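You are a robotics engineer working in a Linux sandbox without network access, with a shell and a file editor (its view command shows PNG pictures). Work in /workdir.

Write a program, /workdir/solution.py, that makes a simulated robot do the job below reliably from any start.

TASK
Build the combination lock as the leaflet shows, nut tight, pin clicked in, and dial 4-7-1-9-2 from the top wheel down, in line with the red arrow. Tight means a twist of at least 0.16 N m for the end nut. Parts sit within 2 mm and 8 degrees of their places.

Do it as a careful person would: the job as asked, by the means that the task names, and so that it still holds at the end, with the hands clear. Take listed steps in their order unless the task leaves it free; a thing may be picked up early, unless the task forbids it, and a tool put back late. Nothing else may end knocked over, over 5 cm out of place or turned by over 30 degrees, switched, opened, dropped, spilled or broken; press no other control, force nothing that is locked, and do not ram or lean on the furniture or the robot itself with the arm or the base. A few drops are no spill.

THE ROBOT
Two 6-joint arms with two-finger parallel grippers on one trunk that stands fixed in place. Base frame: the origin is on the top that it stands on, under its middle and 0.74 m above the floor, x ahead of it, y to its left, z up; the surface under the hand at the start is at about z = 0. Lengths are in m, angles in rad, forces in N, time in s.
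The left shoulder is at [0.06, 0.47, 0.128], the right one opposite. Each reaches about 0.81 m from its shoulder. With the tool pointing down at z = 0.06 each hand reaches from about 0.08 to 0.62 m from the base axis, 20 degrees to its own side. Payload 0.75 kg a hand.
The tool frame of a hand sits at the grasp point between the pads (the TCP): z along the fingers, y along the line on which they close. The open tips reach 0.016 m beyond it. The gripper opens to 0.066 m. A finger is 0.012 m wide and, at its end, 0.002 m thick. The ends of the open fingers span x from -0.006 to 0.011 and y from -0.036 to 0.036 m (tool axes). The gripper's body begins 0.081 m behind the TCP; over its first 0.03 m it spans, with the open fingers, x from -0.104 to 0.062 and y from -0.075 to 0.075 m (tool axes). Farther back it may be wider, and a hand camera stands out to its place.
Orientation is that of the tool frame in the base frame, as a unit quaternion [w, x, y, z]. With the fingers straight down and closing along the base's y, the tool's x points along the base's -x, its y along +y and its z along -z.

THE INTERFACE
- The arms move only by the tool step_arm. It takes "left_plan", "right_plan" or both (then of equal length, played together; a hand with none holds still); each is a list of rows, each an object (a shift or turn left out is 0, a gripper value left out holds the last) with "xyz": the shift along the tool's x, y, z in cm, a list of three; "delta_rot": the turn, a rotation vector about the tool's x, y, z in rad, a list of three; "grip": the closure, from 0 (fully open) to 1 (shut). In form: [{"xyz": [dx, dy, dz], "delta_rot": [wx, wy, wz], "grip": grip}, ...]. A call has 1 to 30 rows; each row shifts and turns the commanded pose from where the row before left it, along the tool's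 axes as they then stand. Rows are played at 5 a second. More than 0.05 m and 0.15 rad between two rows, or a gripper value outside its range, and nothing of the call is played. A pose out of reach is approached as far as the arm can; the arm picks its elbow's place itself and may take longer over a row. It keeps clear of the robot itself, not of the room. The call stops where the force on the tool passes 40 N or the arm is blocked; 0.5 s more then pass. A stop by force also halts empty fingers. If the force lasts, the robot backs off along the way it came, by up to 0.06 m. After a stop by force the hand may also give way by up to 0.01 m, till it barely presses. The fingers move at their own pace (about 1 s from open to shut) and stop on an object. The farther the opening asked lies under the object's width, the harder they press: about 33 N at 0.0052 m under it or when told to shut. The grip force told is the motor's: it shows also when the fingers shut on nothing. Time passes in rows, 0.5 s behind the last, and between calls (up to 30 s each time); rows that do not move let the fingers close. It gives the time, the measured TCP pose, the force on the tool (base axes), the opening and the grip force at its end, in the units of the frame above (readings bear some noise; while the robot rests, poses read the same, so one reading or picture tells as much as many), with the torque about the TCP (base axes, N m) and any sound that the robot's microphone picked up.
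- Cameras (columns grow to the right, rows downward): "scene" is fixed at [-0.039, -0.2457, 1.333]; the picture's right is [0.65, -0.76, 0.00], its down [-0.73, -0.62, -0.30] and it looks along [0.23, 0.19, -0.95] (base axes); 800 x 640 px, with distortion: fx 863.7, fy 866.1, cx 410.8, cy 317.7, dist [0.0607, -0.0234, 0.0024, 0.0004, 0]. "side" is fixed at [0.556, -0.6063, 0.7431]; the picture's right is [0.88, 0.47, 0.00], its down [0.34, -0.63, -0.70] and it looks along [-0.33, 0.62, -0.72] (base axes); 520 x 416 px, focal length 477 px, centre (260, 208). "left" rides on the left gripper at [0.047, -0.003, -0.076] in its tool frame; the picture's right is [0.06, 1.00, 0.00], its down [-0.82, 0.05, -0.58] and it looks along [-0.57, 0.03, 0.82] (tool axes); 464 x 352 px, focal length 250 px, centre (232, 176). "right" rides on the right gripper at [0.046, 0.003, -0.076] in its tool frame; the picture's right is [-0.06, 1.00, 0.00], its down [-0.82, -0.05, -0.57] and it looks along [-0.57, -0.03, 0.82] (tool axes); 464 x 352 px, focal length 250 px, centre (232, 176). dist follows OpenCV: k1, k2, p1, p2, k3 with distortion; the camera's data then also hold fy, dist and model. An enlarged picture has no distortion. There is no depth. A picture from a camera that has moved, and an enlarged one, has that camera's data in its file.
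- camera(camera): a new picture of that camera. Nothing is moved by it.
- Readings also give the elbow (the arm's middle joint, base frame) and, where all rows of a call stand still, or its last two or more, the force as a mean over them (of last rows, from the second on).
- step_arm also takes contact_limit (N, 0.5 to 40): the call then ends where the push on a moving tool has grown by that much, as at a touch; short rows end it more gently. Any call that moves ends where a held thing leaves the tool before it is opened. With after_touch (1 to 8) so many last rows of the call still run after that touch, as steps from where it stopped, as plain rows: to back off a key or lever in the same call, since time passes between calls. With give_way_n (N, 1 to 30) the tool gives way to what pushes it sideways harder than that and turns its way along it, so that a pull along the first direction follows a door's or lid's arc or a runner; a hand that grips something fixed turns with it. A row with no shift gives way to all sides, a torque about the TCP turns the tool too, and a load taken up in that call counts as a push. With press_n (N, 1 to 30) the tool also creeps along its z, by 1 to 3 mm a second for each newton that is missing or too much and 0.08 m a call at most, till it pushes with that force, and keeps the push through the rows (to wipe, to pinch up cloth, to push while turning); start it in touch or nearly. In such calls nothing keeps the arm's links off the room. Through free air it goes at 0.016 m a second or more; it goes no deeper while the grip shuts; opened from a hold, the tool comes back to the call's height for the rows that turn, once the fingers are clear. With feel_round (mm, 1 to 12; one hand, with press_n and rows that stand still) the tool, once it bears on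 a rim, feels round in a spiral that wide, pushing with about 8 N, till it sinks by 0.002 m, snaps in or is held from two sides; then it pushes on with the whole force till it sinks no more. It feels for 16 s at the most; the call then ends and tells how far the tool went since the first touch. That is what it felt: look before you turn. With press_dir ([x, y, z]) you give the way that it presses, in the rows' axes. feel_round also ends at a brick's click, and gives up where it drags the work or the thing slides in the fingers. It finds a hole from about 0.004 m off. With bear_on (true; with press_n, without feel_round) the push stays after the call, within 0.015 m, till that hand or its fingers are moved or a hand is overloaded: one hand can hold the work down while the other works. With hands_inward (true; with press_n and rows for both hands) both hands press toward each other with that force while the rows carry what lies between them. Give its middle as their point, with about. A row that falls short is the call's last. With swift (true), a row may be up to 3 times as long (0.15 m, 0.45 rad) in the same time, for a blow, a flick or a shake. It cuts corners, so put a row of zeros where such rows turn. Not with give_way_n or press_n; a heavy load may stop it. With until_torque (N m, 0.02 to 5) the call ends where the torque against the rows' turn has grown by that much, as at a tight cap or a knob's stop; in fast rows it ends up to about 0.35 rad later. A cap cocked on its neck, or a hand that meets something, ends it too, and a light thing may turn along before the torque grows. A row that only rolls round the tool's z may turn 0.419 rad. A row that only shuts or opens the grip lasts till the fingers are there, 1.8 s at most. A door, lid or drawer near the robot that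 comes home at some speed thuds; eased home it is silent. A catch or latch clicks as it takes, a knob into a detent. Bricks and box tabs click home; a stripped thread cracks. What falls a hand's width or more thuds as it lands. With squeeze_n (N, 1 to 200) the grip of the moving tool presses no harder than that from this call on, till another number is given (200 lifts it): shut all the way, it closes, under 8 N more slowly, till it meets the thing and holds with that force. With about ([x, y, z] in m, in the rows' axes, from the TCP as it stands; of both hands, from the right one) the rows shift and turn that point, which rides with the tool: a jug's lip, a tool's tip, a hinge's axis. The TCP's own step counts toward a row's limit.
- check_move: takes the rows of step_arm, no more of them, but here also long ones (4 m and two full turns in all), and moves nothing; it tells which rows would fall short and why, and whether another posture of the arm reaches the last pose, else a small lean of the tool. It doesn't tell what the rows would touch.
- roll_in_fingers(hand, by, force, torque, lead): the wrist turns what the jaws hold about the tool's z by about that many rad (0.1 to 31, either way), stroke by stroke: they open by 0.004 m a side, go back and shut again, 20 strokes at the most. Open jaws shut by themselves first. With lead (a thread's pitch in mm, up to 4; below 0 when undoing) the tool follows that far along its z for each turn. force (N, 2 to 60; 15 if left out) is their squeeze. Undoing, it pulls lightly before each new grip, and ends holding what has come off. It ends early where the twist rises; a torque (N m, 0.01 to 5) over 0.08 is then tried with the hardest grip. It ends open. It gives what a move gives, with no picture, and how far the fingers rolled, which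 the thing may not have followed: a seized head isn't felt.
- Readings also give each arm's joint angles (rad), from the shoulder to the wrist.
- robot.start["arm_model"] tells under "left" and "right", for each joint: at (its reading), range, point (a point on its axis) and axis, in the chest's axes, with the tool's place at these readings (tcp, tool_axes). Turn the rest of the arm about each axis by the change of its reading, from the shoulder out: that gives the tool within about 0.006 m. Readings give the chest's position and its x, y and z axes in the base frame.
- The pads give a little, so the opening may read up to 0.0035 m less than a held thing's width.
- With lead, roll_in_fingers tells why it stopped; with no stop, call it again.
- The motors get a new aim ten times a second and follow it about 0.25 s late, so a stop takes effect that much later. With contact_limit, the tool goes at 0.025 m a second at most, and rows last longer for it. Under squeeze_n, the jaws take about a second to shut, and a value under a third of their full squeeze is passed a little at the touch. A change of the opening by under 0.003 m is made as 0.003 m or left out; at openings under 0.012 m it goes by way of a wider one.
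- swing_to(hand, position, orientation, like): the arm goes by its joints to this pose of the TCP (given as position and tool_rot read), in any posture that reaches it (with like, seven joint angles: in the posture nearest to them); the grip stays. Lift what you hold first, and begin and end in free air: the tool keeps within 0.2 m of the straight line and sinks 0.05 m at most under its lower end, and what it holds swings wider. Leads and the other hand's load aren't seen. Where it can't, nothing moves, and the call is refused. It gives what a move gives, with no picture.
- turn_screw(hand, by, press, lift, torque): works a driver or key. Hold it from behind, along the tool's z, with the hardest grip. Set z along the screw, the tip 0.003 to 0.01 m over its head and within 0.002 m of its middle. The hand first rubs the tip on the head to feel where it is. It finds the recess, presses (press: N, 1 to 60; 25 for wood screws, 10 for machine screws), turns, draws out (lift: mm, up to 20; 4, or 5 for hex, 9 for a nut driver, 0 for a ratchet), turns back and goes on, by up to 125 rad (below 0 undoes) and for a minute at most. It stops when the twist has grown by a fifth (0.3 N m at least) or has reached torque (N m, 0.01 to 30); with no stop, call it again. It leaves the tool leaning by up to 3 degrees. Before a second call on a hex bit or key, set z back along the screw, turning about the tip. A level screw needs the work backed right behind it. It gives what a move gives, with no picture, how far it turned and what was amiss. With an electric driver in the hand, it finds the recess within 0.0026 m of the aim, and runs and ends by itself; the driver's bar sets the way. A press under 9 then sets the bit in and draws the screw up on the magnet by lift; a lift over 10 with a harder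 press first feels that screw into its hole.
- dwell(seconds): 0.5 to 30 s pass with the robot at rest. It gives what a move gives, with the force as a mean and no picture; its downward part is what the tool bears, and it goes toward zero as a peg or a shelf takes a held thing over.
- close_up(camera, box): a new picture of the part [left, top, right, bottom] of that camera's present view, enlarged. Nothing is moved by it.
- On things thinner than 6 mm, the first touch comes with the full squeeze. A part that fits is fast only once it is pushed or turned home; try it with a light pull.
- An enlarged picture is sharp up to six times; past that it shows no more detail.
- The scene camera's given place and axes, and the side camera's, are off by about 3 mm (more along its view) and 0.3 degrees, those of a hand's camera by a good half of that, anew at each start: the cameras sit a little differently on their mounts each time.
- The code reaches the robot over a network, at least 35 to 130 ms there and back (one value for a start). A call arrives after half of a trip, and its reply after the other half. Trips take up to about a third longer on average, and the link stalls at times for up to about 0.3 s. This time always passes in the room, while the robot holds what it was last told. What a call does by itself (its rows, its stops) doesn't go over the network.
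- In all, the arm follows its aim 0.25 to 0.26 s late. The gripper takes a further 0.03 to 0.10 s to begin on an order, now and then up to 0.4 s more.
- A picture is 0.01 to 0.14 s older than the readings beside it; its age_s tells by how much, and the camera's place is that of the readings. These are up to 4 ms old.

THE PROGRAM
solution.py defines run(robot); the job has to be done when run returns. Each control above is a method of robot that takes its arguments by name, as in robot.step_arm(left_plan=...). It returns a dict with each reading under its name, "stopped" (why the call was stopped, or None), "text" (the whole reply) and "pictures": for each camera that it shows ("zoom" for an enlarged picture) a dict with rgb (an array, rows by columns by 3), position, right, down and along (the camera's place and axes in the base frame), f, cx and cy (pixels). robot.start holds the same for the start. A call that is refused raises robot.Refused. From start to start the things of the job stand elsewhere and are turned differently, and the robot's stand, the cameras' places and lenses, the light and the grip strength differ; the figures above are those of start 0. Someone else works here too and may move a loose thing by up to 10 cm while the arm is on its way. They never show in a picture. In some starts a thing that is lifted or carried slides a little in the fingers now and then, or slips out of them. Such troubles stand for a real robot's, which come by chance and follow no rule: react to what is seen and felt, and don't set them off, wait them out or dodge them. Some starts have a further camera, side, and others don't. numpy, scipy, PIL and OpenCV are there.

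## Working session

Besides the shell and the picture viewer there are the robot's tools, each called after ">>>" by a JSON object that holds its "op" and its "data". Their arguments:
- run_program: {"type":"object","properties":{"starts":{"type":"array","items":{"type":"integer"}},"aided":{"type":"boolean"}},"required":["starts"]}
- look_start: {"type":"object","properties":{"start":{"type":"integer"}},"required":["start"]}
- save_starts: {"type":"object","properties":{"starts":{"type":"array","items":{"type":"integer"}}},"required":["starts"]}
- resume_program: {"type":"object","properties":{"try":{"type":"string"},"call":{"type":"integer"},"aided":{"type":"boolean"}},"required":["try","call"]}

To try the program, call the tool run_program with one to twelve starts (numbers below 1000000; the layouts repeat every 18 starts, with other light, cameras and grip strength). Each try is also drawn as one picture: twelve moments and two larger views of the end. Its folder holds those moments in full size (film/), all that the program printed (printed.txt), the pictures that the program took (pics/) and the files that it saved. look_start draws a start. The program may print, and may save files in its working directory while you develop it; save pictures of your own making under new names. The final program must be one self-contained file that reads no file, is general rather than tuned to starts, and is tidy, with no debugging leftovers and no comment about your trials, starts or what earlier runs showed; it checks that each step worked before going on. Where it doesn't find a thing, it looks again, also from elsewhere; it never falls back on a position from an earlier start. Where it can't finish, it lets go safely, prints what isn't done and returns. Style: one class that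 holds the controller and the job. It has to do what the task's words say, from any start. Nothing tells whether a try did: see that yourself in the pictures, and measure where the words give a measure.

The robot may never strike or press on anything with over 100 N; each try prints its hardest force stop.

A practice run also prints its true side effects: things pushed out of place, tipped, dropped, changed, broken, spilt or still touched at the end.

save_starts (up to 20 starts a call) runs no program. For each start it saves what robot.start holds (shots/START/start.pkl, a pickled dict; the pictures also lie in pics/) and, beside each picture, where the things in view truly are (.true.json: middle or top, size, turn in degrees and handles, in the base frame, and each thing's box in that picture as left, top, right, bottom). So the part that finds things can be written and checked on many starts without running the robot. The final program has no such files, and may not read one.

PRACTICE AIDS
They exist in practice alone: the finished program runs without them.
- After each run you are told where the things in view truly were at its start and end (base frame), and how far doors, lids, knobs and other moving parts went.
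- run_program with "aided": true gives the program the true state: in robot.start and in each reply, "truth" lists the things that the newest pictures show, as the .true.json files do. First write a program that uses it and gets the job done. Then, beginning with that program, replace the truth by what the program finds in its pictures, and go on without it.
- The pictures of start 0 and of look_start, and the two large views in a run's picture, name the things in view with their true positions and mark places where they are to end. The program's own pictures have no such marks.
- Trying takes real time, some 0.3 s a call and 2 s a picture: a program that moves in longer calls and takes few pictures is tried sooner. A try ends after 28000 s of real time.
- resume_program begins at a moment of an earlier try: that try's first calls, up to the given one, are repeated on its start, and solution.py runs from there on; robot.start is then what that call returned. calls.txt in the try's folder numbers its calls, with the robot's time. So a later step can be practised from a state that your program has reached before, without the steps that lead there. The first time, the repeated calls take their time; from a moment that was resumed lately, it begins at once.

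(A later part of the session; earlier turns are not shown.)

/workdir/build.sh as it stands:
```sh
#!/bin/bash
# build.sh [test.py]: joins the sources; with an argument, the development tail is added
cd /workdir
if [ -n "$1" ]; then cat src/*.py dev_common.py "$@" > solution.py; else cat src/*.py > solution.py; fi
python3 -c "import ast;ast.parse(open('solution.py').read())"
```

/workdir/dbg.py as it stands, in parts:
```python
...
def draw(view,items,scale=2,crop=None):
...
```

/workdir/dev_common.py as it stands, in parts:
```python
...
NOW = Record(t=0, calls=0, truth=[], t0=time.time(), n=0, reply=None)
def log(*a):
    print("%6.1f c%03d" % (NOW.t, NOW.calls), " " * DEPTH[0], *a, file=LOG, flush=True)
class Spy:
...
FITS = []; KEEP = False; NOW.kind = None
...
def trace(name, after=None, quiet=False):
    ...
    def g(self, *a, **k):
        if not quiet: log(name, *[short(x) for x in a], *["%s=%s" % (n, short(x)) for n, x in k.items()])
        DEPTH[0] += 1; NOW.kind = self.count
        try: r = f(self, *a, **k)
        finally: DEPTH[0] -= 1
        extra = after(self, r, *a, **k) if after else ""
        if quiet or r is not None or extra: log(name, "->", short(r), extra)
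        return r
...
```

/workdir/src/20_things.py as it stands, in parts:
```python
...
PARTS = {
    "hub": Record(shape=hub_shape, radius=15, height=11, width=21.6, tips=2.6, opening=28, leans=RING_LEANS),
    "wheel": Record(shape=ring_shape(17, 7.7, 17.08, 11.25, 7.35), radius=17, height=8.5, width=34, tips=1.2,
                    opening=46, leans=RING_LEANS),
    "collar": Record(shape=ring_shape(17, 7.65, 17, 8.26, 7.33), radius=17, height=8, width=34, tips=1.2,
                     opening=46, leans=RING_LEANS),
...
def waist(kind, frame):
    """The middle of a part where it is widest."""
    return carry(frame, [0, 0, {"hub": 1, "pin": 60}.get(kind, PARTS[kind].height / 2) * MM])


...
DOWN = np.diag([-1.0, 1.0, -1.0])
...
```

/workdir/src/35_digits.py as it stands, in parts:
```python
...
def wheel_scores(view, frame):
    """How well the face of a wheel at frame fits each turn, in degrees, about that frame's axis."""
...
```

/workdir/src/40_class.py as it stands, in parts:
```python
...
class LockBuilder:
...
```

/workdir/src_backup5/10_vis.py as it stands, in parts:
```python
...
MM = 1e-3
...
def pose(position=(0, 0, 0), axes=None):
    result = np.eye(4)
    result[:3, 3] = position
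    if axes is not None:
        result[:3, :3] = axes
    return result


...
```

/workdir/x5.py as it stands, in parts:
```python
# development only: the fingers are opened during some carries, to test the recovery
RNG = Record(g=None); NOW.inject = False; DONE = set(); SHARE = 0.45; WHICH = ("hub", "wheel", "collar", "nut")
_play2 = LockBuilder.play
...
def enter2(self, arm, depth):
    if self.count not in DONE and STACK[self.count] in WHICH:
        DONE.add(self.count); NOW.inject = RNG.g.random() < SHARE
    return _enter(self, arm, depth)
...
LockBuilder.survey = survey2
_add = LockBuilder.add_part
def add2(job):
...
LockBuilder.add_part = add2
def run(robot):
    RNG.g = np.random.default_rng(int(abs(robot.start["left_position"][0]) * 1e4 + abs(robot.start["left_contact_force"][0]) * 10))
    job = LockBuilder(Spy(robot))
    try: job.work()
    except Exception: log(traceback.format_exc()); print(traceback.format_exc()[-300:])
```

>>> {"op": "resume_program", "data": {"try": "032_start202", "call": 586, "aided": true}}

```text
start 202: the program ran to its end; ended at 602 s after 68 calls; force stops 0; side effects: none; picture: runs/044_start202/film.png
truly, at the start (base frame, m): wheel hub middle [0.403, 0.111, 0.006], turned -137.0 degrees; number wheel middle [0.152, -0.312, 0.004], turned -2.0 degrees; wheel hub middle [0.175, 0.171, 0.006], turned -12.0 degrees; number wheel middle [0.16, -0.076, 0.004], turned -41.0 degrees; wheel hub middle [0.163, -0.01, 0.006], turned 149.0 degrees; number wheel middle [0.311, -0.312, 0.004], turned 5.0 degrees; wheel hub middle [0.232, 0.01, 0.006], turned -111.0 degrees; number wheel middle [0.341, -0.126, 0.004], turned 61.0 degrees; wheel hub middle [0.38, -0.033, 0.006], turned -100.0 degrees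; number wheel middle [0.273, -0.447, 0.004], turned -103.0 degrees; thrust collar middle [0.332, 0.021, 0.004], turned -18.0 degrees; end nut middle [0.2, 0.101, 0.005], turned 166.0 degrees; locking pin middle [0.245, -0.182, 0.044], turned -95.0 degrees; pin stand middle [0.245, -0.182, 0.017], turned -95.0 degrees; combination lock body middle [0.268, -0.08, 0.063], turned -90.0 degrees; combination lock leaflet middle [0.553, -0.098, 0.133], turned -90.0 degrees
truly, at the end (base frame, m): wheel hub middle [0.299, 0.002, 0.006], turned -111.0 degrees; number wheel middle [0.27, -0.08, 0.048], turned -153.0 degrees; wheel hub middle [0.27, -0.08, 0.069], turned -90.0 degrees; number wheel middle [0.27, -0.08, 0.07], turned -119.0 degrees; wheel hub middle [0.059, 0.023, 0.006], turned 145.0 degrees; number wheel middle [0.203, -0.149, 0.004], turned -93.0 degrees; wheel hub middle [0.27, -0.08, 0.058], turned -90.0 degrees; number wheel middle [0.341, -0.126, 0.004], turned 61.0 degrees; wheel hub middle [0.27, -0.08, 0.047], turned -90.0 degrees; number wheel middle [0.27, -0.08, 0.059], turned -48.0 degrees; thrust collar middle [0.332, 0.021, 0.004], turned -18.0 degrees; end nut middle [0.2, 0.101, 0.005], turned 166.0 degrees; locking pin middle [0.245, -0.182, 0.044], turned -95.0 degrees; pin stand middle [0.245, -0.182, 0.017], turned -95.0 degrees
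607 ODD 
pass True
654 ODD
```

>>> {"op": "resume_program", "data": {"try": "032_start205", "call": 711, "aided": true}}

```text
start 205: the program ran to its end; ended at 662 s after 65 calls; force stops 0; side effects: none; picture: runs/045_start205/film.png
truly, at the start (base frame, m): wheel hub middle [0.167, 0.142, 0.006], turned 152.0 degrees; number wheel middle [0.284, -0.118, 0.004], turned 17.0 degrees; wheel hub middle [0.168, 0.262, 0.006], turned -115.0 degrees; number wheel middle [0.162, -0.187, 0.004], turned -85.0 degrees; wheel hub middle [0.162, 0.346, 0.006], turned 120.0 degrees; number wheel middle [0.167, -0.261, 0.004], turned -77.0 degrees; wheel hub middle [0.188, -0.001, 0.006], turned 107.0 degrees; number wheel middle [0.425, -0.196, 0.004], turned -84.0 degrees; wheel hub middle [0.371, 0.029, 0.006], turned -100.0 degrees; number wheel middle [0.26, -0.045, 0.004], turned -24.0 degrees; thrust collar middle [0.336, 0.164, 0.004], turned -123.0 degrees; end nut middle [0.31, 0.408, 0.005], turned 159.0 degrees; locking pin middle [0.372, -0.052, 0.044], turned -99.0 degrees; combination lock body middle [0.268, 0.07, 0.063], turned -90.0 degrees; combination lock leaflet middle [0.525, 0.085, 0.133], turned -92.0 degrees; pin stand middle [0.372, -0.052, 0.017], turned -99.0 degrees
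truly, at the end (base frame, m): number wheel middle [0.27, 0.07, 0.07], turned -120.0 degrees; wheel hub middle [0.27, 0.07, 0.08], turned -91.0 degrees; number wheel middle [0.27, 0.07, 0.059], turned -48.0 degrees; wheel hub middle [0.134, -0.018, 0.006], turned 47.0 degrees; number wheel middle [0.167, -0.261, 0.004], turned -77.0 degrees; number wheel middle [0.27, 0.07, 0.081], turned 31.0 degrees; number wheel middle [0.27, 0.07, 0.048], turned -154.0 degrees; thrust collar middle [0.336, 0.164, 0.004], turned -123.0 degrees; end nut middle [0.31, 0.408, 0.005], turned 159.0 degrees; locking pin middle [0.372, -0.052, 0.044], turned -99.0 degrees
732 ODD wheel hub [0.238, 0.137, 0.006] tilt 180;
pass True
776 ODD
```

>>> {"op": "resume_program", "data": {"try": "032_start206", "call": 582, "aided": true}}

```text
start 206: the program ran to its end; ended at 645 s after 100 calls; force stops 0; side effects: none; picture: runs/046_start206/film.png
truly, at the start (base frame, m): wheel hub middle [0.012, 0.128, 0.006], turned 13.0 degrees; number wheel middle [0.161, -0.093, 0.004], turned -138.0 degrees; wheel hub middle [0.175, -0.027, 0.006], turned -130.0 degrees; number wheel middle [0.226, -0.449, 0.004], turned -162.0 degrees; wheel hub middle [0.316, -0.017, 0.006], turned -64.0 degrees; number wheel middle [0.347, -0.155, 0.004], turned -145.0 degrees; wheel hub middle [0.097, 0.109, 0.006], turned -120.0 degrees; number wheel middle [0.229, -0.244, 0.004], turned -173.0 degrees; wheel hub middle [0.336, 0.068, 0.006], turned -167.0 degrees; number wheel middle [0.179, -0.177, 0.004], turned 29.0 degrees; thrust collar middle [0.41, -0.172, 0.004], turned -95.0 degrees; end nut middle [0.293, 0.191, 0.005], turned -178.0 degrees; locking pin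 middle [0.307, -0.299, 0.044], turned -58.0 degrees; pin stand middle [0.307, -0.299, 0.017], turned -58.0 degrees; combination lock body middle [0.268, -0.13, 0.063], turned -90.0 degrees; combination lock leaflet middle [0.547, -0.126, 0.133], turned -90.0 degrees
truly, at the end (base frame, m): number wheel middle [0.27, -0.13, 0.059], turned -50.0 degrees; wheel hub middle [0.284, -0.001, 0.006], turned 71.0 degrees; number wheel middle [0.27, -0.13, 0.07], turned -119.0 degrees; number wheel middle [0.347, -0.155, 0.004], turned -145.0 degrees; number wheel middle [0.27, -0.129, 0.081], turned 30.0 degrees; wheel hub middle [0.27, -0.129, 0.08], turned 90.0 degrees; number wheel middle [0.27, -0.13, 0.048], turned -153.0 degrees; thrust collar middle [0.41, -0.172, 0.004], turned -95.0 degrees; end nut middle [0.293, 0.191, 0.005], turned -178.0 degrees; locking pin middle [0.307, -0.299, 0.044], turned -58.0 degrees; pin stand middle [0.307, -0.299, 0.017], turned -58.0 degrees
603 ODD wheel hub [0.226, -0.107, 0.01] tilt 146;
pass True
638 ODD wheel hub [0.287, -0.014, 0.006] tilt 180;
pass True
682 ODD
```

>>> {"op": "resume_program", "data": {"try": "032_start204", "call": 527, "aided": true}}

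```text
start 204: the program ran to its end; ended at 549 s after 63 calls; force stops 0; side effects: none; picture: runs/047_start204/film.png
truly, at the start (base frame, m): wheel hub middle [0.342, 0.343, 0.006], turned 60.0 degrees; number wheel middle [0.259, -0.097, 0.004], turned 92.0 degrees; wheel hub middle [0.452, 0.135, 0.006], turned -133.0 degrees; number wheel middle [0.168, -0.268, 0.004], turned 53.0 degrees; wheel hub middle [0.294, 0.221, 0.006], turned 22.0 degrees; number wheel middle [0.44, -0.121, 0.004], turned -126.0 degrees; wheel hub middle [0.383, 0.076, 0.006], turned -44.0 degrees; number wheel middle [0.217, -0.402, 0.004], turned 55.0 degrees; wheel hub middle [0.522, 0.241, 0.006], turned 116.0 degrees; number wheel middle [0.503, -0.163, 0.004], turned -125.0 degrees; thrust collar middle [0.47, -0.028, 0.004], turned -93.0 degrees; end nut middle [0.237, 0.111, 0.005], turned -47.0 degrees; locking pin middle [0.491, -0.257, 0.044], turned -62.0 degrees; combination lock body middle [0.368, -0.03, 0.063], turned -90.0 degrees; pin stand middle [0.491, -0.257, 0.017], turned -62.0 degrees; combination lock leaflet middle [0.646, -0.046, 0.133], turned -90.0 degrees
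truly, at the end (base frame, m): wheel hub middle [0.342, 0.343, 0.006], turned 60.0 degrees; number wheel middle [0.37, -0.031, 0.059], turned -49.0 degrees; wheel hub middle [0.37, -0.03, 0.069], turned -92.0 degrees; number wheel middle [0.37, -0.03, 0.048], turned -153.0 degrees; wheel hub middle [0.294, 0.221, 0.006], turned 22.0 degrees; number wheel middle [0.44, -0.121, 0.004], turned -126.0 degrees; number wheel middle [0.315, -0.153, 0.004], turned 159.0 degrees; number wheel middle [0.503, -0.163, 0.004], turned -125.0 degrees; thrust collar middle [0.47, -0.028, 0.004], turned -93.0 degrees; end nut middle [0.237, 0.111, 0.005], turned -47.0 degrees; locking pin middle [0.491, -0.257, 0.044], turned -62.0 degrees
548 ODD number wheel [0.351, -0.141, 0.017] tilt 90;
pass True
590 ODD
```

```bash
cd /workdir && grep -vE "steer|settle|lower" runs/044_start202/log.txt | cut -c1-220 | head -60; grep -E "ODD|INJECT" runs/032_start202/log.txt | cut -c1-200 | head -20; ls runs/032_start202/state*
```

```text
 504.1 c587  survey
 504.1 c587   park left 0.4500
 504.1 c587   park right 0.4500
 509.1 c589    travel -> True z 242.2 miss [-1.   0.3  3.3 -1.5  0.5 -0.4] sag [ 23  -2 -13 -18   8  28] F [ 5.2 -0.6  2.9] gap 45.7
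 509.1 c606   tiles -> (namespace(rgb=array([[[ 97,  93,  79],
        [ 98,  96,   scene
 509.1 c606  survey -> None lock [267.2 -77.3 0.0] leaflet [456.6 -96.0 0.0] pin[242.8 -179.2 6.0] collar[330.4 24.1 0.0] hub[296.6 5.3 0.0] wheel[200.3 -146.3 0.0] nut[197.2 103.8 0.0] wheel[338.5 -123.0 0.0] hub[136.1 
 509.1 c607  ODD 
 509.1 c607  STRAY [ 0.14 -0.03 -0.  ] [ 0.25 -0.19 -0.95] [('left', np.float64(13.768831769326187)), ('right', np.float64(11.153075015987021))]
 509.1 c607  pick right hub False
 509.1 c607   hover right hub False
 531.8 c610    travel -> True z 51.8 miss [ 4.2 -2.5 -0.8  0.7  0.6 -0.8] sag [ 9 -5  1  4  1  8] F [-0.6  0.9  2.8] gap 49.7
 531.8 c610   hover -> cost 11.15 
 531.8 c611    sight_stray -> True d001 waist [132.66 -24.21   9.7 ] axis [-0.03  0.08 -1.  ] tilt 175 sup [0.77 0.77 0.77 0.63 0.77 0.77 0.63 0.42]
 531.8 c611   sight_part -> True sup 0.77/154 0.77/154 0.77/154 0.63/186 0.77/154 0.77/154 0.63/186 0.42/204 d002 res [-0.2  -0.22  0.13 -0.13 -0.16 -0.08] [132.7 -24.3 10.7] yaw 69.8
 531.8 c611   hover right hub False
 543.1 c614    travel -> True z 53.1 miss [ 3.9  0.7 -2.3  0.6  0.5 -0.2] sag [ 1  1 -2  8 -1 -3] F [-0.7  1.1  2.1] gap 49.7
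 543.1 c614   hover -> cost 11.04 
 543.1 c615    sight_stray -> True d003 waist [132.61 -23.81   9.07] axis [-0.09 -0.12 -0.99] tilt 171 sup [0.77 0.77 0.77 0.77 0.58 0.75 0.74 0.58]
 543.1 c615   sight_part -> True sup 0.77/152 0.77/151 0.77/152 0.77/152 0.58/189 0.75/157 0.74/151 0.58/189 d004 res [-0.2  -0.22  0.13 -0.13 -0.16 -0.08] [132.7 -23.7 10.1] yaw -39.6
 543.1 c615   hover right hub False
 559.0 c618    travel -> True z 49.3 miss [ 0.3  0.9  2.6  0.4  0.3 -0.3] sag [-1 -2 -4 13 -3 -3] F [-0.4  0.3  3.5] gap 49.7
 559.0 c618   hover -> cost 12.56 
 559.0 c619    sight_stray -> True d005 waist [131.88 -24.27   9.82] axis [-0.04  0.06 -1.  ] tilt 176 sup [0.78 0.63 0.77 0.79 0.77 0.77 0.79 0.8 ]
 559.0 c619   sight_part -> True sup 0.78/155 0.63/186 0.77/156 0.79/155 0.77/155 0.77/154 0.79/155 0.80/154 d006 res [-0.2  -0.22  0.13 -0.13 -0.16 -0.08] [131.9 -24.3 10.8] yaw -81.1
 566.2 c623   grip -> None gap 28.4 z 15.6
 567.7 c624  pick -> True 
 567.7 c624  lay_down right
 567.7 c624   free_spot -> [119.0 14.8 40.2] 
 577.8 c627   travel -> True z 78.1 miss [-2.2 -2.9 -1.2 -0.8  0.1  0.7] sag [ 2 -2  1  8  2 -6] F [0.  1.  3.4] gap 28.4
 582.0 c631   let_go right 0.0350
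 583.0 c632    grip -> None gap 42.4 z 47.4
 584.5 c633  lay_down -> True 
 584.5 c633  empty_hands
 584.5 c633  survey
 584.5 c633   park left 0.4500
 584.5 c633   park right 0.4500
 597.6 c636    travel -> True z 244.4 miss [ 2.4 -0.9  1.1 -1.5  0.5  0.7] sag [ 27  -4  -3 -13  -1  13] F [ 5.9 -1.   4.4] gap 42.4
 597.6 c653   tiles -> (namespace(rgb=array([[[ 94,  90,  76],
        [ 95,  91,   scene
 597.6 c653  survey -> None lock [267.2 -77.3 0.0] leaflet [456.6 -96.0 0.0] pin[242.8 -179.2 6.0] collar[330.4 24.1 0.0] hub[296.6 5.3 0.0] hub[56.4 25.7 0.0] wheel[200.3 -146.3 0.0] nut[197.2 103.8 0.0] wheel[338.5 -12
 597.6 c654  ODD 
 597.6 c654  empty_hands
 597.6 c654  park left
 597.6 c654  park right
  11.3 c026  ODD
 137.6 c136       INJECT hub row 4 of 17
 141.0 c138       INJECT at [189.3 -32.6 120.2]
 166.6 c196   ODD
 239.2 c293   ODD
 290.0 c369   ODD
 376.3 c444       INJECT hub row 10 of 15
 381.1 c446       INJECT at [276.4 -16.5 123.4]
 405.2 c504   ODD
 512.3 c596       INJECT hub row 12 of 16
 517.3 c598       INJECT at [249.3 -112.8 163.2]
 609.8 c710   ODD
 733.6 c853   ODD
 865.0 c1002   ODD
 997.8 c1152   ODD
1130.4 c1301   ODD
1262.2 c1450   ODD
1393.9 c1599   ODD
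1527.2 c1748   ODD
1659.2 c1897   ODD
runs/032_start202/state_00_c81.pkl
runs/032_start202/state_01_c126.pkl
runs/032_start202/state_02_c237.pkl
runs/032_start202/state_03_c415.pkl
runs/032_start202/state_04_c546.pkl
runs/032_start202/state_05_c586.pkl
```

```bash
cd /workdir && python3 - <<'E'
s=open('x5.py').read()
a=s.index('_add = LockBuilder.add_part'); b=s.index('def run(robot):')
s=s[:a]+'''_side = side_up
def side_up(view, frame, margin):
    over = frame @ pose([0, 0, PARTS["wheel"].height * MM], DOWN)
    log("SIDE up %.2f over %.2f tilt %.0f" % (wheel_scores(view, frame).max(), wheel_scores(view, over).max(), np.degrees(np.arccos(np.clip(frame[2, 2], -1, 1)))))
    return _side(view, frame, margin)
def _stray(job, r, arm, part, reach):
    v = FITS[-1][0]; NOW.n += 1
    cv2.imwrite("d%03d_c%03d_stray.jpg" % (NOW.n, NOW.calls), draw(v, [(PARTS[part.kind].shape, part.frame)]))
    return "d%03d waist %s axis %s tilt %.0f sup %s" % (NOW.n, waist(part.kind, part.frame) * 1e3, part.frame[:3, 2], np.degrees(np.arccos(np.clip(part.frame[2, 2], -1, 1))), np.array([f[2].support for f in FITS]))
trace("sight_stray", _stray, True)
'''+s[b:]
s=s.replace('SHARE = 0.45; WHICH = ("hub", "wheel", "collar", "nut")','SHARE = 0.2; WHICH = ("hub", "wheel", "collar", "nut", "pin")')
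s=s.replace('RNG.g.random() < SHARE','RNG.g.random() < SHARE * (3 if self.count > 9 else 1)')
open('x8.py','w').write(s)
E
python3 e20.py; ./build.sh t9.py x8.py
```

```text
0 r0.0 r0.0 r0.0 l0.0 l0.0 (relay)
1 l0.0 l0.0 l0.0 l0.1 (relay) l0.0
2 l0.0 r0.0 r0.0 r0.1 (relay) l0.0
3 r0.1 r0.0 (relay) r0.0 (relay) r0.0 (relay) r0.1 (relay)
4 r0.1 r0.0 r0.0 r0.1 r0.4 (relay)
5 r0.1 r0.0 r0.1 r0.1 r0.0
6 r0.1 r0.0 r0.1 r0.0 r0.5 (relay)
7 l0.0 r0.0 r0.0 (relay) l0.0 r0.0
8 r0.0 r0.0 r0.0 r0.1 r0.3 (relay)
9 r0.0 l0.0 r0.0 r0.0 l0.1
10 (relay) l0.1 r0.0 r0.0 r0.0 r0.3 (relay)
11 l0.2 r0.1 r0.0 r0.1 r0.1
12 r0.1 r0.0 r0.1 r0.0 (relay) r0.0 (relay)
13 r0.0 r0.0 r0.0 r0.0 r0.9
14 r0.0 r0.0 r0.0 r0.1 l0.0 (relay)
15 r0.0 r0.0 r0.0 r0.0 (relay) l0.0
16 r0.0 r0.0 r0.0 r0.0 r0.0 (relay)
17 l0.1 l0.3 (relay) l0.1 (relay) l0.0 (relay) l0.0
```

>>> {"op": "run_program", "data": {"starts": [208,209,210,211,212,213,214,215], "aided": true}}

```text
start 208: the program ran to its end; ended at 1070 s after 1046 calls; force stops 0; side effects: none; picture: runs/048_start208/film.png
truly, at the start (base frame, m): wheel hub middle [0.404, 0.261, 0.006], turned -63.0 degrees; number wheel middle [0.537, -0.288, 0.004], turned 149.0 degrees; wheel hub middle [0.449, 0.349, 0.006], turned -126.0 degrees; number wheel middle [0.412, 0.014, 0.004], turned -14.0 degrees; wheel hub middle [0.168, -0.025, 0.006], turned 25.0 degrees; number wheel middle [0.089, -0.313, 0.004], turned 165.0 degrees; wheel hub middle [0.384, 0.149, 0.006], turned -26.0 degrees; number wheel middle [0.411, -0.31, 0.004], turned -153.0 degrees; wheel hub middle [0.277, 0.347, 0.006], turned 81.0 degrees; number wheel middle [0.232, -0.247, 0.004], turned -9.0 degrees; thrust collar middle [0.315, 0.253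, 0.004], turned 176.0 degrees; end nut middle [0.28, -0.076, 0.005], turned -137.0 degrees; locking pin middle [0.366, -0.219, 0.044], turned -78.0 degrees; combination lock body middle [0.318, 0.02, 0.063], turned -90.0 degrees; pin stand middle [0.366, -0.219, 0.017], turned -78.0 degrees; combination lock leaflet middle [0.589, 0.035, 0.133], turned -88.0 degrees
truly, at the end (base frame, m): wheel hub middle [0.32, 0.02, 0.047], turned -93.0 degrees; number wheel middle [0.319, 0.02, 0.059], turned -50.0 degrees; wheel hub middle [0.319, 0.02, 0.08], turned -91.0 degrees; number wheel middle [0.319, 0.021, 0.092], turned 124.0 degrees; wheel hub middle [0.319, 0.02, 0.069], turned 89.0 degrees; number wheel middle [0.32, 0.02, 0.081], turned 19.0 degrees; wheel hub middle [0.319, 0.02, 0.091], turned -91.0 degrees; number wheel middle [0.319, 0.02, 0.07], turned -127.0 degrees; wheel hub middle [0.32, 0.02, 0.058], turned 87.0 degrees; number wheel middle [0.319, 0.02, 0.048], turned -160.0 degrees; thrust collar middle [0.32, 0.02, 0.101], turned 159.0 degrees; end nut middle [0.32, 0.02, 0.11], turned -17.0 degrees; locking pin middle [0.32, 0.02, 0.105], turned -84.0 degrees; pin stand middle [0.365, -0.221, 0.017], turned -77.0 degrees

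start 209: the program ran to its end; ended at 1112 s after 1010 calls; force stops 0; side effects: none; picture: runs/048_start209/film.png
truly, at the start (base frame, m): wheel hub middle [0.17, 0.043, 0.006], turned -104.0 degrees; number wheel middle [0.259, -0.325, 0.004], turned -48.0 degrees; wheel hub middle [0.228, 0.138, 0.006], turned 98.0 degrees; number wheel middle [0.426, -0.036, 0.004], turned -113.0 degrees; wheel hub middle [0.287, 0.145, 0.006], turned 65.0 degrees; number wheel middle [0.208, -0.114, 0.004], turned 125.0 degrees; wheel hub middle [0.346, 0.131, 0.006], turned 67.0 degrees; number wheel middle [0.147, -0.045, 0.004], turned -117.0 degrees; wheel hub middle [0.423, 0.122, 0.006], turned -108.0 degrees; number wheel middle [0.305, -0.065, 0.004], turned -29.0 degrees; thrust collar middle [0.376, 0.351, 0.004], turned 54.0 degrees; end nut middle [0.313, 0.215, 0.005], turned 54.0 degrees; locking pin middle [0.317, -0.144, 0.044], turned -60.0 degrees; pin stand middle [0.317, -0.144, 0.017], turned -60.0 degrees; combination lock body middle [0.318, 0.02, 0.063], turned -90.0 degrees; combination lock leaflet middle [0.59, 0.02, 0.133], turned -90.0 degrees
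truly, at the end (base frame, m): wheel hub middle [0.319, 0.021, 0.047], turned -94.0 degrees; number wheel middle [0.319, 0.021, 0.081], turned 20.0 degrees; wheel hub middle [0.319, 0.021, 0.069], turned 86.0 degrees; number wheel middle [0.319, 0.02, 0.059], turned -51.0 degrees; wheel hub middle [0.319, 0.021, 0.091], turned 88.0 degrees; number wheel middle [0.319, 0.02, 0.07], turned -125.0 degrees; wheel hub middle [0.319, 0.021, 0.058], turned 86.0 degrees; number wheel middle [0.319, 0.021, 0.048], turned -160.0 degrees; wheel hub middle [0.319, 0.021, 0.08], turned -92.0 degrees; number wheel middle [0.319, 0.021, 0.092], turned 127.0 degrees; thrust collar middle [0.319, 0.02, 0.101], turned 66.0 degrees; end nut middle [0.319, 0.02, 0.11], turned 65.0 degrees; locking pin middle [0.319, 0.02, 0.105], turned -52.0 degrees

start 210: the program ran to its end; ended at 955 s after 935 calls; force stops 0; side effects: none; picture: runs/048_start210/film.png
truly, at the start (base frame, m): wheel hub middle [0.304, 0.007, 0.006], turned -142.0 degrees; number wheel middle [0.133, 0.034, 0.004], turned 138.0 degrees; wheel hub middle [0.085, -0.078, 0.006], turned 78.0 degrees; number wheel middle [0.291, -0.273, 0.004], turned 95.0 degrees; wheel hub middle [0.352, 0.065, 0.006], turned -123.0 degrees; number wheel middle [0.129, -0.25, 0.004], turned -28.0 degrees; wheel hub middle [0.241, 0.0, 0.006], turned 25.0 degrees; number wheel middle [0.31, -0.475, 0.004], turned 42.0 degrees; wheel hub middle [0.43, 0.144, 0.006], turned -173.0 degrees; number wheel middle [0.105, -0.168, 0.004], turned -95.0 degrees; thrust collar middle [0.167, -0.041, 0.004], turned -62.0 degrees; end nut middle [0.151, 0.131, 0.005], turned 47.0 degrees; locking pin middle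 [0.309, -0.375, 0.044], turned -88.0 degrees; pin stand middle [0.309, -0.375, 0.017], turned -88.0 degrees; combination lock body middle [0.218, -0.13, 0.063], turned -90.0 degrees; combination lock leaflet middle [0.491, -0.132, 0.133], turned -91.0 degrees
truly, at the end (base frame, m): wheel hub middle [0.173, -0.041, 0.014], turned 109.0 degrees; number wheel middle [0.22, -0.13, 0.07], turned -122.0 degrees; number wheel middle [0.22, -0.13, 0.048], turned -156.0 degrees; number wheel middle [0.129, -0.25, 0.004], turned -28.0 degrees; number wheel middle [0.22, -0.13, 0.059], turned -51.0 degrees; wheel hub middle [0.22, -0.13, 0.08], turned 90.0 degrees; number wheel middle [0.22, -0.13, 0.081], turned 9.0 degrees; thrust collar middle [0.167, -0.041, 0.004], turned -62.0 degrees; end nut middle [0.151, 0.131, 0.005], turned 47.0 degrees; locking pin middle [0.309, -0.375, 0.044], turned -88.0 degrees; pin stand middle [0.309, -0.375, 0.017], turned -88.0 degrees
Not done: the hub does not get to its place; left to do: hub, wheel, collar, nut, pin, dialling.

start 211: the program ran to its end; ended at 822 s after 903 calls; force stops 0; side effects: none; picture: runs/048_start211/film.png
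truly, at the start (base frame, m): wheel hub middle [0.099, 0.204, 0.006], turned -149.0 degrees; number wheel middle [0.206, -0.221, 0.004], turned -56.0 degrees; wheel hub middle [0.352, 0.27, 0.006], turned -65.0 degrees; number wheel middle [0.255, 0.007, 0.004], turned 95.0 degrees; wheel hub middle [0.173, 0.055, 0.006], turned 15.0 degrees; number wheel middle [0.368, -0.351, 0.004], turned 16.0 degrees; wheel hub middle [0.263, -0.062, 0.006], turned 57.0 degrees; number wheel middle [0.197, -0.078, 0.004], turned 26.0 degrees; wheel hub middle [0.115, 0.007, 0.006], turned 49.0 degrees; number wheel middle [0.307, -0.176, 0.004], turned 51.0 degrees; thrust collar middle [0.441, -0.042, 0.004], turned -140.0 degrees; end nut middle [0.334, 0.026, 0.005], turned -151.0 degrees; locking pin middle [0.434, -0.148, 0.044], turned -65.0 degrees; combination lock body middle [0.318, -0.08, 0.063], turned -90.0 degrees; pin stand middle [0.434, -0.148, 0.017], turned -65.0 degrees; combination lock leaflet middle [0.593, -0.001, 0.133], turned -90.0 degrees
truly, at the end (base frame, m): wheel hub middle [0.32, -0.08, 0.08], turned 87.0 degrees; number wheel middle [0.32, -0.079, 0.07], turned -122.0 degrees; wheel hub middle [0.32, -0.079, 0.091], turned -88.0 degrees; number wheel middle [0.32, -0.079, 0.081], turned 30.0 degrees; wheel hub middle [0.32, -0.08, 0.047], turned -91.0 degrees; number wheel middle [0.32, -0.08, 0.048], turned -155.0 degrees; wheel hub middle [0.32, -0.08, 0.069], turned 87.0 degrees; number wheel middle [0.32, -0.08, 0.059], turned -50.0 degrees; wheel hub middle [0.32, -0.08, 0.058], turned 87.0 degrees; number wheel middle [0.32, -0.079, 0.092], turned 120.0 degrees; thrust collar middle [0.32, -0.079, 0.101], turned 142.0 degrees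; end nut middle [-0.072, -0.391, 0.015], turned -140.0 degrees; locking pin middle [0.434, -0.148, 0.044], turned -65.0 degrees
Not done: the nut does not get to its place; left to do: nut, pin, dialling.

start 212: the program ran to its end; ended at 1315 s after 1248 calls; force stops 0; side effects: none; picture: runs/048_start212/film.png
truly, at the start (base frame, m): wheel hub middle [0.364, -0.142, 0.006], turned -64.0 degrees; number wheel middle [0.368, 0.08, 0.004], turned 107.0 degrees; wheel hub middle [0.472, 0.214, 0.006], turned 36.0 degrees; number wheel middle [0.261, -0.272, 0.004], turned -155.0 degrees; wheel hub middle [0.22, 0.298, 0.006], turned -75.0 degrees; number wheel middle [0.435, -0.331, 0.004], turned 118.0 degrees; wheel hub middle [0.302, 0.225, 0.006], turned 59.0 degrees; number wheel middle [0.122, -0.023, 0.004], turned 115.0 degrees; wheel hub middle [0.421, -0.085, 0.006], turned -76.0 degrees; number wheel middle [0.2, -0.102, 0.004], turned -22.0 degrees; thrust collar middle [0.172, 0.044, 0.004], turned -45.0 degrees; end nut middle [0.277, 0.113, 0.005], turned -147.0 degrees; locking pin middle [0.42, -0.253, 0.044], turned -99.0 degrees; combination lock body middle [0.318, -0.03, 0.063], turned -90.0 degrees; pin stand middle [0.42, -0.253, 0.017], turned -99.0 degrees; combination lock leaflet middle [0.594, -0.047, 0.133], turned -91.0 degrees
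truly, at the end (base frame, m): wheel hub middle [0.319, -0.03, 0.058], turned -95.0 degrees; number wheel middle [0.319, -0.03, 0.092], turned 124.0 degrees; wheel hub middle [0.319, -0.03, 0.091], turned 88.0 degrees; number wheel middle [0.319, -0.03, 0.07], turned -128.0 degrees; wheel hub middle [0.319, -0.03, 0.069], turned -95.0 degrees; number wheel middle [0.319, -0.03, 0.081], turned 16.0 degrees; wheel hub middle [0.319, -0.03, 0.08], turned 85.0 degrees; number wheel middle [0.32, -0.03, 0.059], turned -52.0 degrees; wheel hub middle [0.319, -0.03, 0.047], turned -95.0 degrees; number wheel middle [0.32, -0.03, 0.048], turned -160.0 degrees; thrust collar middle [0.319, -0.03, 0.101], turned -57.0 degrees; end nut middle [0.319, -0.03, 0.11], turned -146.0 degrees; locking pin middle [0.319, -0.03, 0.105], turned -135.0 degrees; pin stand middle [0.419, -0.255, 0.017], turned -99.0 degrees

start 213: the program ran to its end; ended at 1106 s after 1108 calls; force stops 0; side effects: none; picture: runs/048_start213/film.png
truly, at the start (base frame, m): wheel hub middle [0.313, 0.366, 0.006], turned 79.0 degrees; number wheel middle [0.275, -0.191, 0.004], turned 136.0 degrees; wheel hub middle [0.464, 0.198, 0.006], turned 60.0 degrees; number wheel middle [0.017, -0.232, 0.004], turned -4.0 degrees; wheel hub middle [0.258, 0.183, 0.006], turned 43.0 degrees; number wheel middle [0.217, -0.332, 0.004], turned 125.0 degrees; wheel hub middle [0.184, 0.38, 0.006], turned -112.0 degrees; number wheel middle [0.325, -0.005, 0.004], turned -127.0 degrees; wheel hub middle [0.132, 0.219, 0.006], turned 161.0 degrees; number wheel middle [0.161, -0.11, 0.004], turned -15.0 degrees; thrust collar middle [0.32, 0.105, 0.004], turned 104.0 degrees;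 end nut middle [0.175, 0.296, 0.005], turned 90.0 degrees; locking pin middle [0.326, -0.096, 0.044], turned -93.0 degrees; combination lock body middle [0.218, 0.02, 0.063], turned -90.0 degrees; pin stand middle [0.326, -0.096, 0.017], turned -93.0 degrees; combination lock leaflet middle [0.483, -0.057, 0.133], turned -90.0 degrees
truly, at the end (base frame, m): wheel hub middle [0.22, 0.02, 0.058], turned 86.0 degrees; number wheel middle [0.219, 0.02, 0.07], turned -124.0 degrees; wheel hub middle [0.22, 0.02, 0.091], turned 88.0 degrees; number wheel middle [0.22, 0.02, 0.092], turned 124.0 degrees; number wheel middle [0.219, 0.02, 0.081], turned 19.0 degrees; number wheel middle [0.22, 0.02, 0.048], turned -161.0 degrees; number wheel middle [0.219, 0.02, 0.059], turned -52.0 degrees; thrust collar middle [0.22, 0.02, 0.101], turned 94.0 degrees; end nut middle [0.22, 0.02, 0.11], turned 97.0 degrees; locking pin middle [0.22, 0.02, 0.105], turned -58.0 degrees

start 214: the program ran to its end; ended at 1406 s after 1365 calls; force stops 0; side effects: none; picture: runs/048_start214/film.png
truly, at the start (base frame, m): wheel hub middle [0.262, 0.233, 0.006], turned -128.0 degrees; number wheel middle [0.176, -0.37, 0.004], turned -62.0 degrees; wheel hub middle [0.398, 0.083, 0.006], turned 39.0 degrees; number wheel middle [0.175, -0.113, 0.004], turned -154.0 degrees; wheel hub middle [0.135, -0.017, 0.006], turned 35.0 degrees; number wheel middle [0.182, -0.222, 0.004], turned 52.0 degrees; wheel hub middle [0.335, 0.31, 0.006], turned -122.0 degrees; number wheel middle [0.299, -0.197, 0.004], turned 55.0 degrees; wheel hub middle [0.374, -0.174, 0.006], turned 40.0 degrees; number wheel middle [0.317, 0.026, 0.004], turned 59.0 degrees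; thrust collar middle [0.208, -0.032, 0.004], turned -21.0 degrees; end nut middle [0.328, 0.184, 0.005], turned -63.0 degrees; locking pin middle [0.314, -0.31, 0.044], turned -107.0 degrees; combination lock body middle [0.318, -0.08, 0.063], turned -90.0 degrees; combination lock leaflet middle [0.571, -0.084, 0.133], turned -90.0 degrees; pin stand middle [0.314, -0.31, 0.017], turned -107.0 degrees
truly, at the end (base frame, m): wheel hub middle [0.32, -0.08, 0.091], turned -90.0 degrees; number wheel middle [0.32, -0.08, 0.048], turned -157.0 degrees; wheel hub middle [0.319, -0.08, 0.069], turned -92.0 degrees; number wheel middle [0.32, -0.079, 0.059], turned -51.0 degrees; wheel hub middle [0.32, -0.08, 0.047], turned 87.0 degrees; number wheel middle [0.32, -0.08, 0.081], turned 16.0 degrees; wheel hub middle [0.32, -0.08, 0.058], turned 87.0 degrees; number wheel middle [0.32, -0.08, 0.07], turned -125.0 degrees; wheel hub middle [0.319, -0.08, 0.08], turned -92.0 degrees; number wheel middle [0.32, -0.079, 0.092], turned 126.0 degrees; thrust collar middle [0.32, -0.08, 0.101], turned -54.0 degrees; end nut middle [0.32, -0.08, 0.11], turned -102.0 degrees; locking pin middle [0.32, -0.08, 0.105], turned -10.0 degrees; pin stand middle [0.312, -0.311, 0.017], turned -107.0 degrees

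start 215: the program ran to its end; ended at 1279 s after 1197 calls; force stops 0; side effects: none; picture: runs/048_start215/film.png
truly, at the start (base frame, m): wheel hub middle [0.147, 0.347, 0.006], turned 48.0 degrees; number wheel middle [0.138, 0.008, 0.004], turned -137.0 degrees; wheel hub middle [0.334, 0.217, 0.006], turned 115.0 degrees; number wheel middle [0.281, -0.251, 0.004], turned 141.0 degrees; wheel hub middle [0.157, 0.214, 0.006], turned -128.0 degrees; number wheel middle [0.412, -0.022, 0.004], turned -42.0 degrees; wheel hub middle [0.212, 0.155, 0.006], turned 8.0 degrees; number wheel middle [0.394, -0.091, 0.004], turned 150.0 degrees; wheel hub middle [0.209, 0.338, 0.006], turned -168.0 degrees; number wheel middle [0.237, 0.091, 0.004], turned 164.0 degrees; thrust collar middle [0.348, 0.35, 0.004], turned -123.0 degrees; end nut middle [0.417, 0.205, 0.005], turned -108.0 degrees; locking pin middle [0.307, -0.077, 0.044], turned -114.0 degrees; pin stand middle [0.307, -0.077, 0.017], turned -114.0 degrees; combination lock body middle [0.317, 0.12, 0.063], turned -90.0 degrees; combination lock leaflet middle [0.572, 0.052, 0.133], turned -91.0 degrees
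truly, at the end (base frame, m): wheel hub middle [0.319, 0.12, 0.047], turned 89.0 degrees; number wheel middle [0.32, 0.12, 0.048], turned -160.0 degrees; wheel hub middle [0.319, 0.12, 0.069], turned 87.0 degrees; number wheel middle [0.319, 0.12, 0.081], turned 21.0 degrees; wheel hub middle [0.319, 0.12, 0.058], turned -93.0 degrees; number wheel middle [0.319, 0.12, 0.07], turned -124.0 degrees; wheel hub middle [0.319, 0.12, 0.08], turned 87.0 degrees; number wheel middle [0.319, 0.12, 0.092], turned 126.0 degrees; wheel hub middle [0.319, 0.12, 0.091], turned -91.0 degrees; number wheel middle [0.32, 0.12, 0.059], turned -52.0 degrees; thrust collar middle [0.319, 0.12, 0.101], turned 123.0 degrees; end nut middle [0.319, 0.12, 0.11], turned 166.0 degrees; locking pin middle [0.319, 0.12, 0.105], turned -43.0 degrees
```

```bash
cd /workdir; for s in runs/048_start*; do echo "== $s"; grep -E "INJECT [a-z]+ row|ODD .|sight_stray|!!" $s/log.txt | sed -E 's/ +/ /g; s/ sup .*//' | cut -c1-150 | uniq -f2 | head -24; done; cat runs/048*/log.txt | grep SIDE | awk '{print $5-$7}' | sort -g | head -12 | tr '\n' ' '
```

```text
== runs/048_start208
 366.8 c341 INJECT hub row 8 of 18
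 369.5 c342 !! step_arm {'heard': 'thud'}
 382.0 c370 ODD wheel hub [0.32, 0.02, 0.047] tilt 0 z [0.042, 0.053]; number wheel [0.32, 0.02, 0.059] tilt 0 z [0.055, 0.063]; wheel hub [0.32, 0.02
 589.3 c601 INJECT collar row 5 of 10
 604.8 c630 ODD wheel hub [0.32, 0.02, 0.047] tilt 0 z [0.042, 0.053]; number wheel [0.32, 0.02, 0.059] tilt 0 z [0.055, 0.063]; wheel hub [0.32, 0.02
 615.7 c633 sight_stray -> True d125 waist [330.97 142.65 3.03] axis [-0.02 0.02 1. ] tilt 2
 617.9 c636 sight_stray -> True d127 waist [330.11 143.36 2.76] axis [-0.02 0.02 1. ] tilt 1
 641.5 c669 ODD wheel hub [0.32, 0.02, 0.047] tilt 0 z [0.042, 0.053]; number wheel [0.32, 0.02, 0.059] tilt 0 z [0.055, 0.063]; wheel hub [0.32, 0.02
 721.3 c732 INJECT nut row 4 of 12
 736.7 c761 ODD wheel hub [0.32, 0.02, 0.047] tilt 0 z [0.042, 0.053]; number wheel [0.32, 0.02, 0.059] tilt 0 z [0.055, 0.063]; wheel hub [0.32, 0.02
 912.0 c908 !! step_arm {'heard': 'snap'}
== runs/048_start209
 292.1 c274 INJECT wheel row 7 of 23
 543.4 c504 INJECT wheel row 14 of 41
 547.6 c505 !! step_arm {'heard': 'thud'}
 624.0 c580 INJECT collar row 1 of 14
 898.9 c830 !! step_arm {'heard': 'snap'}
== runs/048_start210
 133.9 c151 INJECT hub row 11 of 16
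 137.2 c152 !! step_arm {'heard': 'thud'}
 163.4 c211 ODD wheel hub [0.173, -0.041, 0.014] tilt 180 z [0.008, 0.019];
 174.3 c216 sight_stray -> False d035 waist [234.35 -4.3 1. ] axis [0. 0. 1.] tilt 0
 201.4 c269 ODD wheel hub [0.173, -0.041, 0.014] tilt 180 z [0.008, 0.019];
 506.1 c579 ODD wheel hub [0.173, -0.041, 0.014] tilt 180 z [0.008, 0.019]; number wheel [0.22, -0.13, 0.048] tilt 0 z [0.044, 0.052]; number wheel [0
 532.6 c582 sight_stray -> False d104 waist [ 82.29 -162.15 4.04] axis [-0.94 -0.14 -0.31] tilt 108
 540.2 c612 ODD wheel hub [0.173, -0.041, 0.014] tilt 180 z [0.008, 0.019]; number wheel [0.22, -0.13, 0.048] tilt 0 z [0.044, 0.052]; number wheel [0
 566.1 c615 sight_stray -> True d106 waist [ 139.04 -145.74 10.73] axis [ 0.27 -0.01 0.96] tilt 16
 572.8 c618 sight_stray -> True d108 waist [ 155.28 -166.2 19.11] axis [ 0.85 -0.02 0.52] tilt 59
 577.1 c621 sight_stray -> True d110 waist [ 172.35 -171.72 34.67] axis [-0.9 0.01 -0.44] tilt 116
 592.8 c658 ODD wheel hub [0.173, -0.041, 0.014] tilt 180 z [0.008, 0.019]; number wheel [0.22, -0.13, 0.048] tilt 0 z [0.044, 0.052]; number wheel [0
 619.2 c661 sight_stray -> True d112 waist [ 138.24 -151.12 12.35] axis [ 0.25 -0. 0.97] tilt 14
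 626.2 c664 sight_stray -> True d114 waist [ 157.57 -158.49 16.36] axis [ 0.86 -0.01 0.51] tilt 59
 638.9 c668 sight_stray -> False d116 waist [ 157.57 -158.49 16.36] axis [ 0.86 -0.01 0.51] tilt 59
 652.8 c699 ODD wheel hub [0.173, -0.041, 0.014] tilt 180 z [0.008, 0.019]; number wheel [0.22, -0.13, 0.048] tilt 0 z [0.044, 0.052]; number wheel [0
 679.0 c702 sight_stray -> True d118 waist [ 141.5 -144.81 10.25] axis [ 0.27 -0.01 0.96] tilt 15
 686.0 c705 sight_stray -> True d120 waist [ 163.89 -156.77 15.72] axis [ 0.84 -0.02 0.55] tilt 57
 698.6 c709 sight_stray -> True d122 waist [ 179.85 -138.46 15.92] axis [ 1. -0.01 -0.01] tilt 90
 719.0 c746 ODD wheel hub [0.173, -0.041, 0.014] tilt 180 z [0.008, 0.019]; number wheel [0.22, -0.13, 0.048] tilt 0 z [0.044, 0.052]; number wheel [0
 745.1 c749 sight_stray -> True d124 waist [ 131.71 -145.31 13.35] axis [ 0.25 -0.01 0.97] tilt 14
 752.0 c752 sight_stray -> True d126 waist [ 154.9 -155.06 17.77] axis [ 0.83 -0.01 0.56] tilt 56
 756.7 c755 sight_stray -> False d128 waist [ 154.9 -155.06 17.77] axis [ 0.83 -0.01 0.56] tilt 56
 766.0 c785 ODD wheel hub [0.173, -0.041, 0.014] tilt 180 z [0.008, 0.019]; number wheel [0.22, -0.13, 0.048] tilt 0 z [0.044, 0.052]; number wheel [0
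== runs/048_start211
 436.6 c429 sight_stray -> False d093 waist [352.78 263.48 1. ] axis [0. 0. 1.] tilt 0
 565.5 c558 INJECT collar row 8 of 13
 568.3 c559 !! step_arm {'heard': 'thud'}
 582.2 c587 ODD thrust collar [0.454, -0.068, 0.004] tilt 180 z [0.0, 0.008];
 628.2 c628 INJECT nut row 10 of 12
 631.4 c629 !! step_arm {'heard': 'thud'}
 644.4 c657 ODD end nut [-0.072, -0.391, 0.015] tilt 90 z [-0.006, 0.036];
 681.4 c739 sight_stray -> True d133 waist [275.05 -42.56 47.29] axis [0. 1. 0.08] tilt 85
 688.9 c742 sight_stray -> True d135 waist [285.6 -55.59 62.49] axis [-1. 0. -0.09] tilt 95
 695.7 c745 sight_stray -> True d137 waist [279.72 -48.22 70.83] axis [ 0.31 -0. 0.95] tilt 18
 710.7 c772 ODD end nut [-0.072, -0.391, 0.015] tilt 90 z [-0.006, 0.036];
 731.5 c794 sight_stray -> True d139 waist [300.62 -40.17 14.24] axis [-0. 0.99 0.11] tilt 84
 739.0 c797 sight_stray -> True d141 waist [291.75 -52.41 22.06] axis [-1. -0. 0.08] tilt 85
 748.9 c801 sight_stray -> True d143 waist [296.84 -71.79 -4.05] axis [ 0.59 -0. 0.81] tilt 36
 765.9 c832 ODD end nut [-0.072, -0.391, 0.015] tilt 90 z [-0.006, 0.036];
 780.3 c836 sight_stray -> True d145 waist [278.83 -45.03 45.93] axis [0. 0.99 0.14] tilt 82
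 787.7 c839 sight_stray -> True d147 waist [297.86 -46.29 58.44] axis [-0. 0.99 0.12] tilt 83
 789.7 c842 sight_stray -> True d149 waist [303.62 -45.64 48.7 ] axis [-0. 0.99 0.14] tilt 82
 803.2 c867 ODD end nut [-0.072, -0.391, 0.015] tilt 90 z [-0.006, 0.036];
== runs/048_start212
 594.5 c546 INJECT collar row 1 of 13
 682.5 c631 INJECT nut row 2 of 11
 838.3 c762 INJECT pin row 3 of 10
 854.4 c791 ODD locking pin [0.396, -0.179, 0.009] tilt 90 z [-0.001, 0.019];
 870.9 c794 sight_stray -> True d162 waist [ 390.83 -157.27 6.64] axis [-0.27 0.96 0.05] tilt 87
1162.3 c1126 !! step_arm {'heard': 'snap'}
== runs/048_start213
 123.8 c133 INJECT wheel row 10 of 17
 127.0 c134 !! step_arm {'heard': 'thud'}
 259.0 c277 INJECT wheel row 4 of 13
 288.2 c320 sight_stray -> False d053 waist [ 165.54 -110.82 4.25] axis [0. 0. 1.] tilt 0
 555.9 c568 INJECT hub row 7 of 10
 647.6 c702 sight_stray -> True d126 waist [ 44.93 -162.91 3.91] axis [ 0. 0. -1.] tilt 180
 652.5 c705 sight_stray -> True d128 waist [ 44.49 -163.19 2.74] axis [-0. 0.01 1. ] tilt 0
 656.9 c708 sight_stray -> True d130 waist [ 44.48 -162.49 2.26] axis [ 0.01 -0.03 1. ] tilt 2
 904.8 c926 INJECT pin row 5 of 8
 907.1 c927 !! step_arm {'heard': 'thud'}
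 919.7 c955 ODD locking pin [0.267, -0.057, 0.009] tilt 90 z [-0.001, 0.02];
 934.9 c958 sight_stray -> True d162 waist [264.12 -82.56 6.74] axis [-0.31 -0.95 0. ] tilt 90
 936.8 c961 sight_stray -> True d164 waist [264.08 -82.28 6.92] axis [-0.31 -0.95 -0. ] tilt 90
 967.0 c996 ODD locking pin [0.085, 0.076, 0.009] tilt 90 z [0.0, 0.018];
 986.8 c1000 sight_stray -> True d166 waist [68.13 82.84 8.02] axis [-0.87 0.5 -0.01] tilt 90
1036.9 c1046 !! step_arm {'heard': 'snap'}
== runs/048_start214
 47.0 c053 INJECT hub row 3 of 15
 109.4 c120 !! step_arm {'stopped': 'stopped in row 3 (right hand): the held thing left the tool; the commanded pose is now the measured one', 'stoppe
 221.2 c283 INJECT hub row 6 of 22
 521.5 c563 sight_stray -> True d087 waist [ 380.32 -155.5 8.33] axis [-0. 0.01 -1. ] tilt 179
 566.4 c598 ODD wheel hub [0.145, -0.034, 0.006] tilt 180 z [0.0, 0.011];
 658.5 c675 sight_stray -> True d108 waist [147.56 -38.79 7.77] axis [-0.32 -0.13 -0.94] tilt 160
 668.8 c690 sight_stray -> True d110 waist [146.59 -38.63 10.14] axis [-0. -0. -1.] tilt 180
 677.2 c693 sight_stray -> True d112 waist [147.32 -39. 8.28] axis [-0.17 -0.11 -0.98] tilt 169
 729.3 c741 INJECT hub row 9 of 18
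 732.3 c742 !! step_arm {'heard': 'thud'}
 841.3 c863 INJECT collar row 2 of 12
1057.5 c1044 INJECT pin row 7 of 10
1073.0 c1073 ODD locking pin [0.141, -0.08, 0.009] tilt 90 z [-0.003, 0.022];
1088.5 c1076 sight_stray -> True d166 waist [ 155.6 -103.25 8.07] axis [ 0.56 -0.83 -0. ] tilt 90
1090.4 c1079 sight_stray -> True d168 waist [ 155.47 -103.1 7.86] axis [ 0.56 -0.83 -0. ] tilt 90
1115.3 c1113 ODD locking pin [0.173, -0.085, 0.009] tilt 90 z [-0.003, 0.022];
1135.0 c1118 sight_stray -> True d170 waist [152. -88.42 7.73] axis [-1. 0.01 0.01] tilt 89
1179.6 c1159 !! step_arm {'heard': 'snap'}
== runs/048_start215
 50.1 c053 INJECT hub row 2 of 9
 124.8 c135 INJECT wheel row 2 of 14
 248.5 c263 INJECT wheel row 13 of 32
 252.4 c264 !! step_arm {'heard': 'thud'}
 708.6 c686 INJECT collar row 6 of 10
 711.1 c687 !! step_arm {'heard': 'thud'}
 725.6 c715 ODD thrust collar [0.342, 0.267, 0.004] tilt 180 z [0.0, 0.008];
 768.4 c753 INJECT nut row 9 of 12
 771.5 c754 !! step_arm {'heard': 'thud'}
 959.2 c922 INJECT pin row 7 of 15
 962.0 c923 !! step_arm {'heard': 'thud'}
 975.4 c951 ODD locking pin [0.262, 0.042, 0.009] tilt 90 z [-0.002, 0.02];
 992.8 c954 sight_stray -> True d169 waist [254.36 72.45 8.64] axis [-0.12 0.99 0.04] tilt 88
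1019.1 c988 ODD locking pin [0.23, 0.017, 0.009] tilt 90 z [-0.002, 0.02];
1035.6 c991 sight_stray -> True d171 waist [249.65 28.85 7.08] axis [0.99 0.12 0.07] tilt 86
1060.8 c1025 ODD locking pin [0.206, -0.012, 0.009] tilt 90 z [0.0, 0.018];
1080.7 c1029 sight_stray -> True d173 waist [208.78 15.28 7.41] axis [ 0.26 0.96 -0.01] tilt 91
1093.6 c1033 sight_stray -> True d175 waist [208.81 16.67 7.98] axis [0.26 0.97 0.01] tilt 89
1157.3 c1093 !! step_arm {'heard': 'snap'}
-0.01 0.01 0.04 0.05 0.05 0.06 0.07 0.08 0.08 0.09 0.09 0.09 
```

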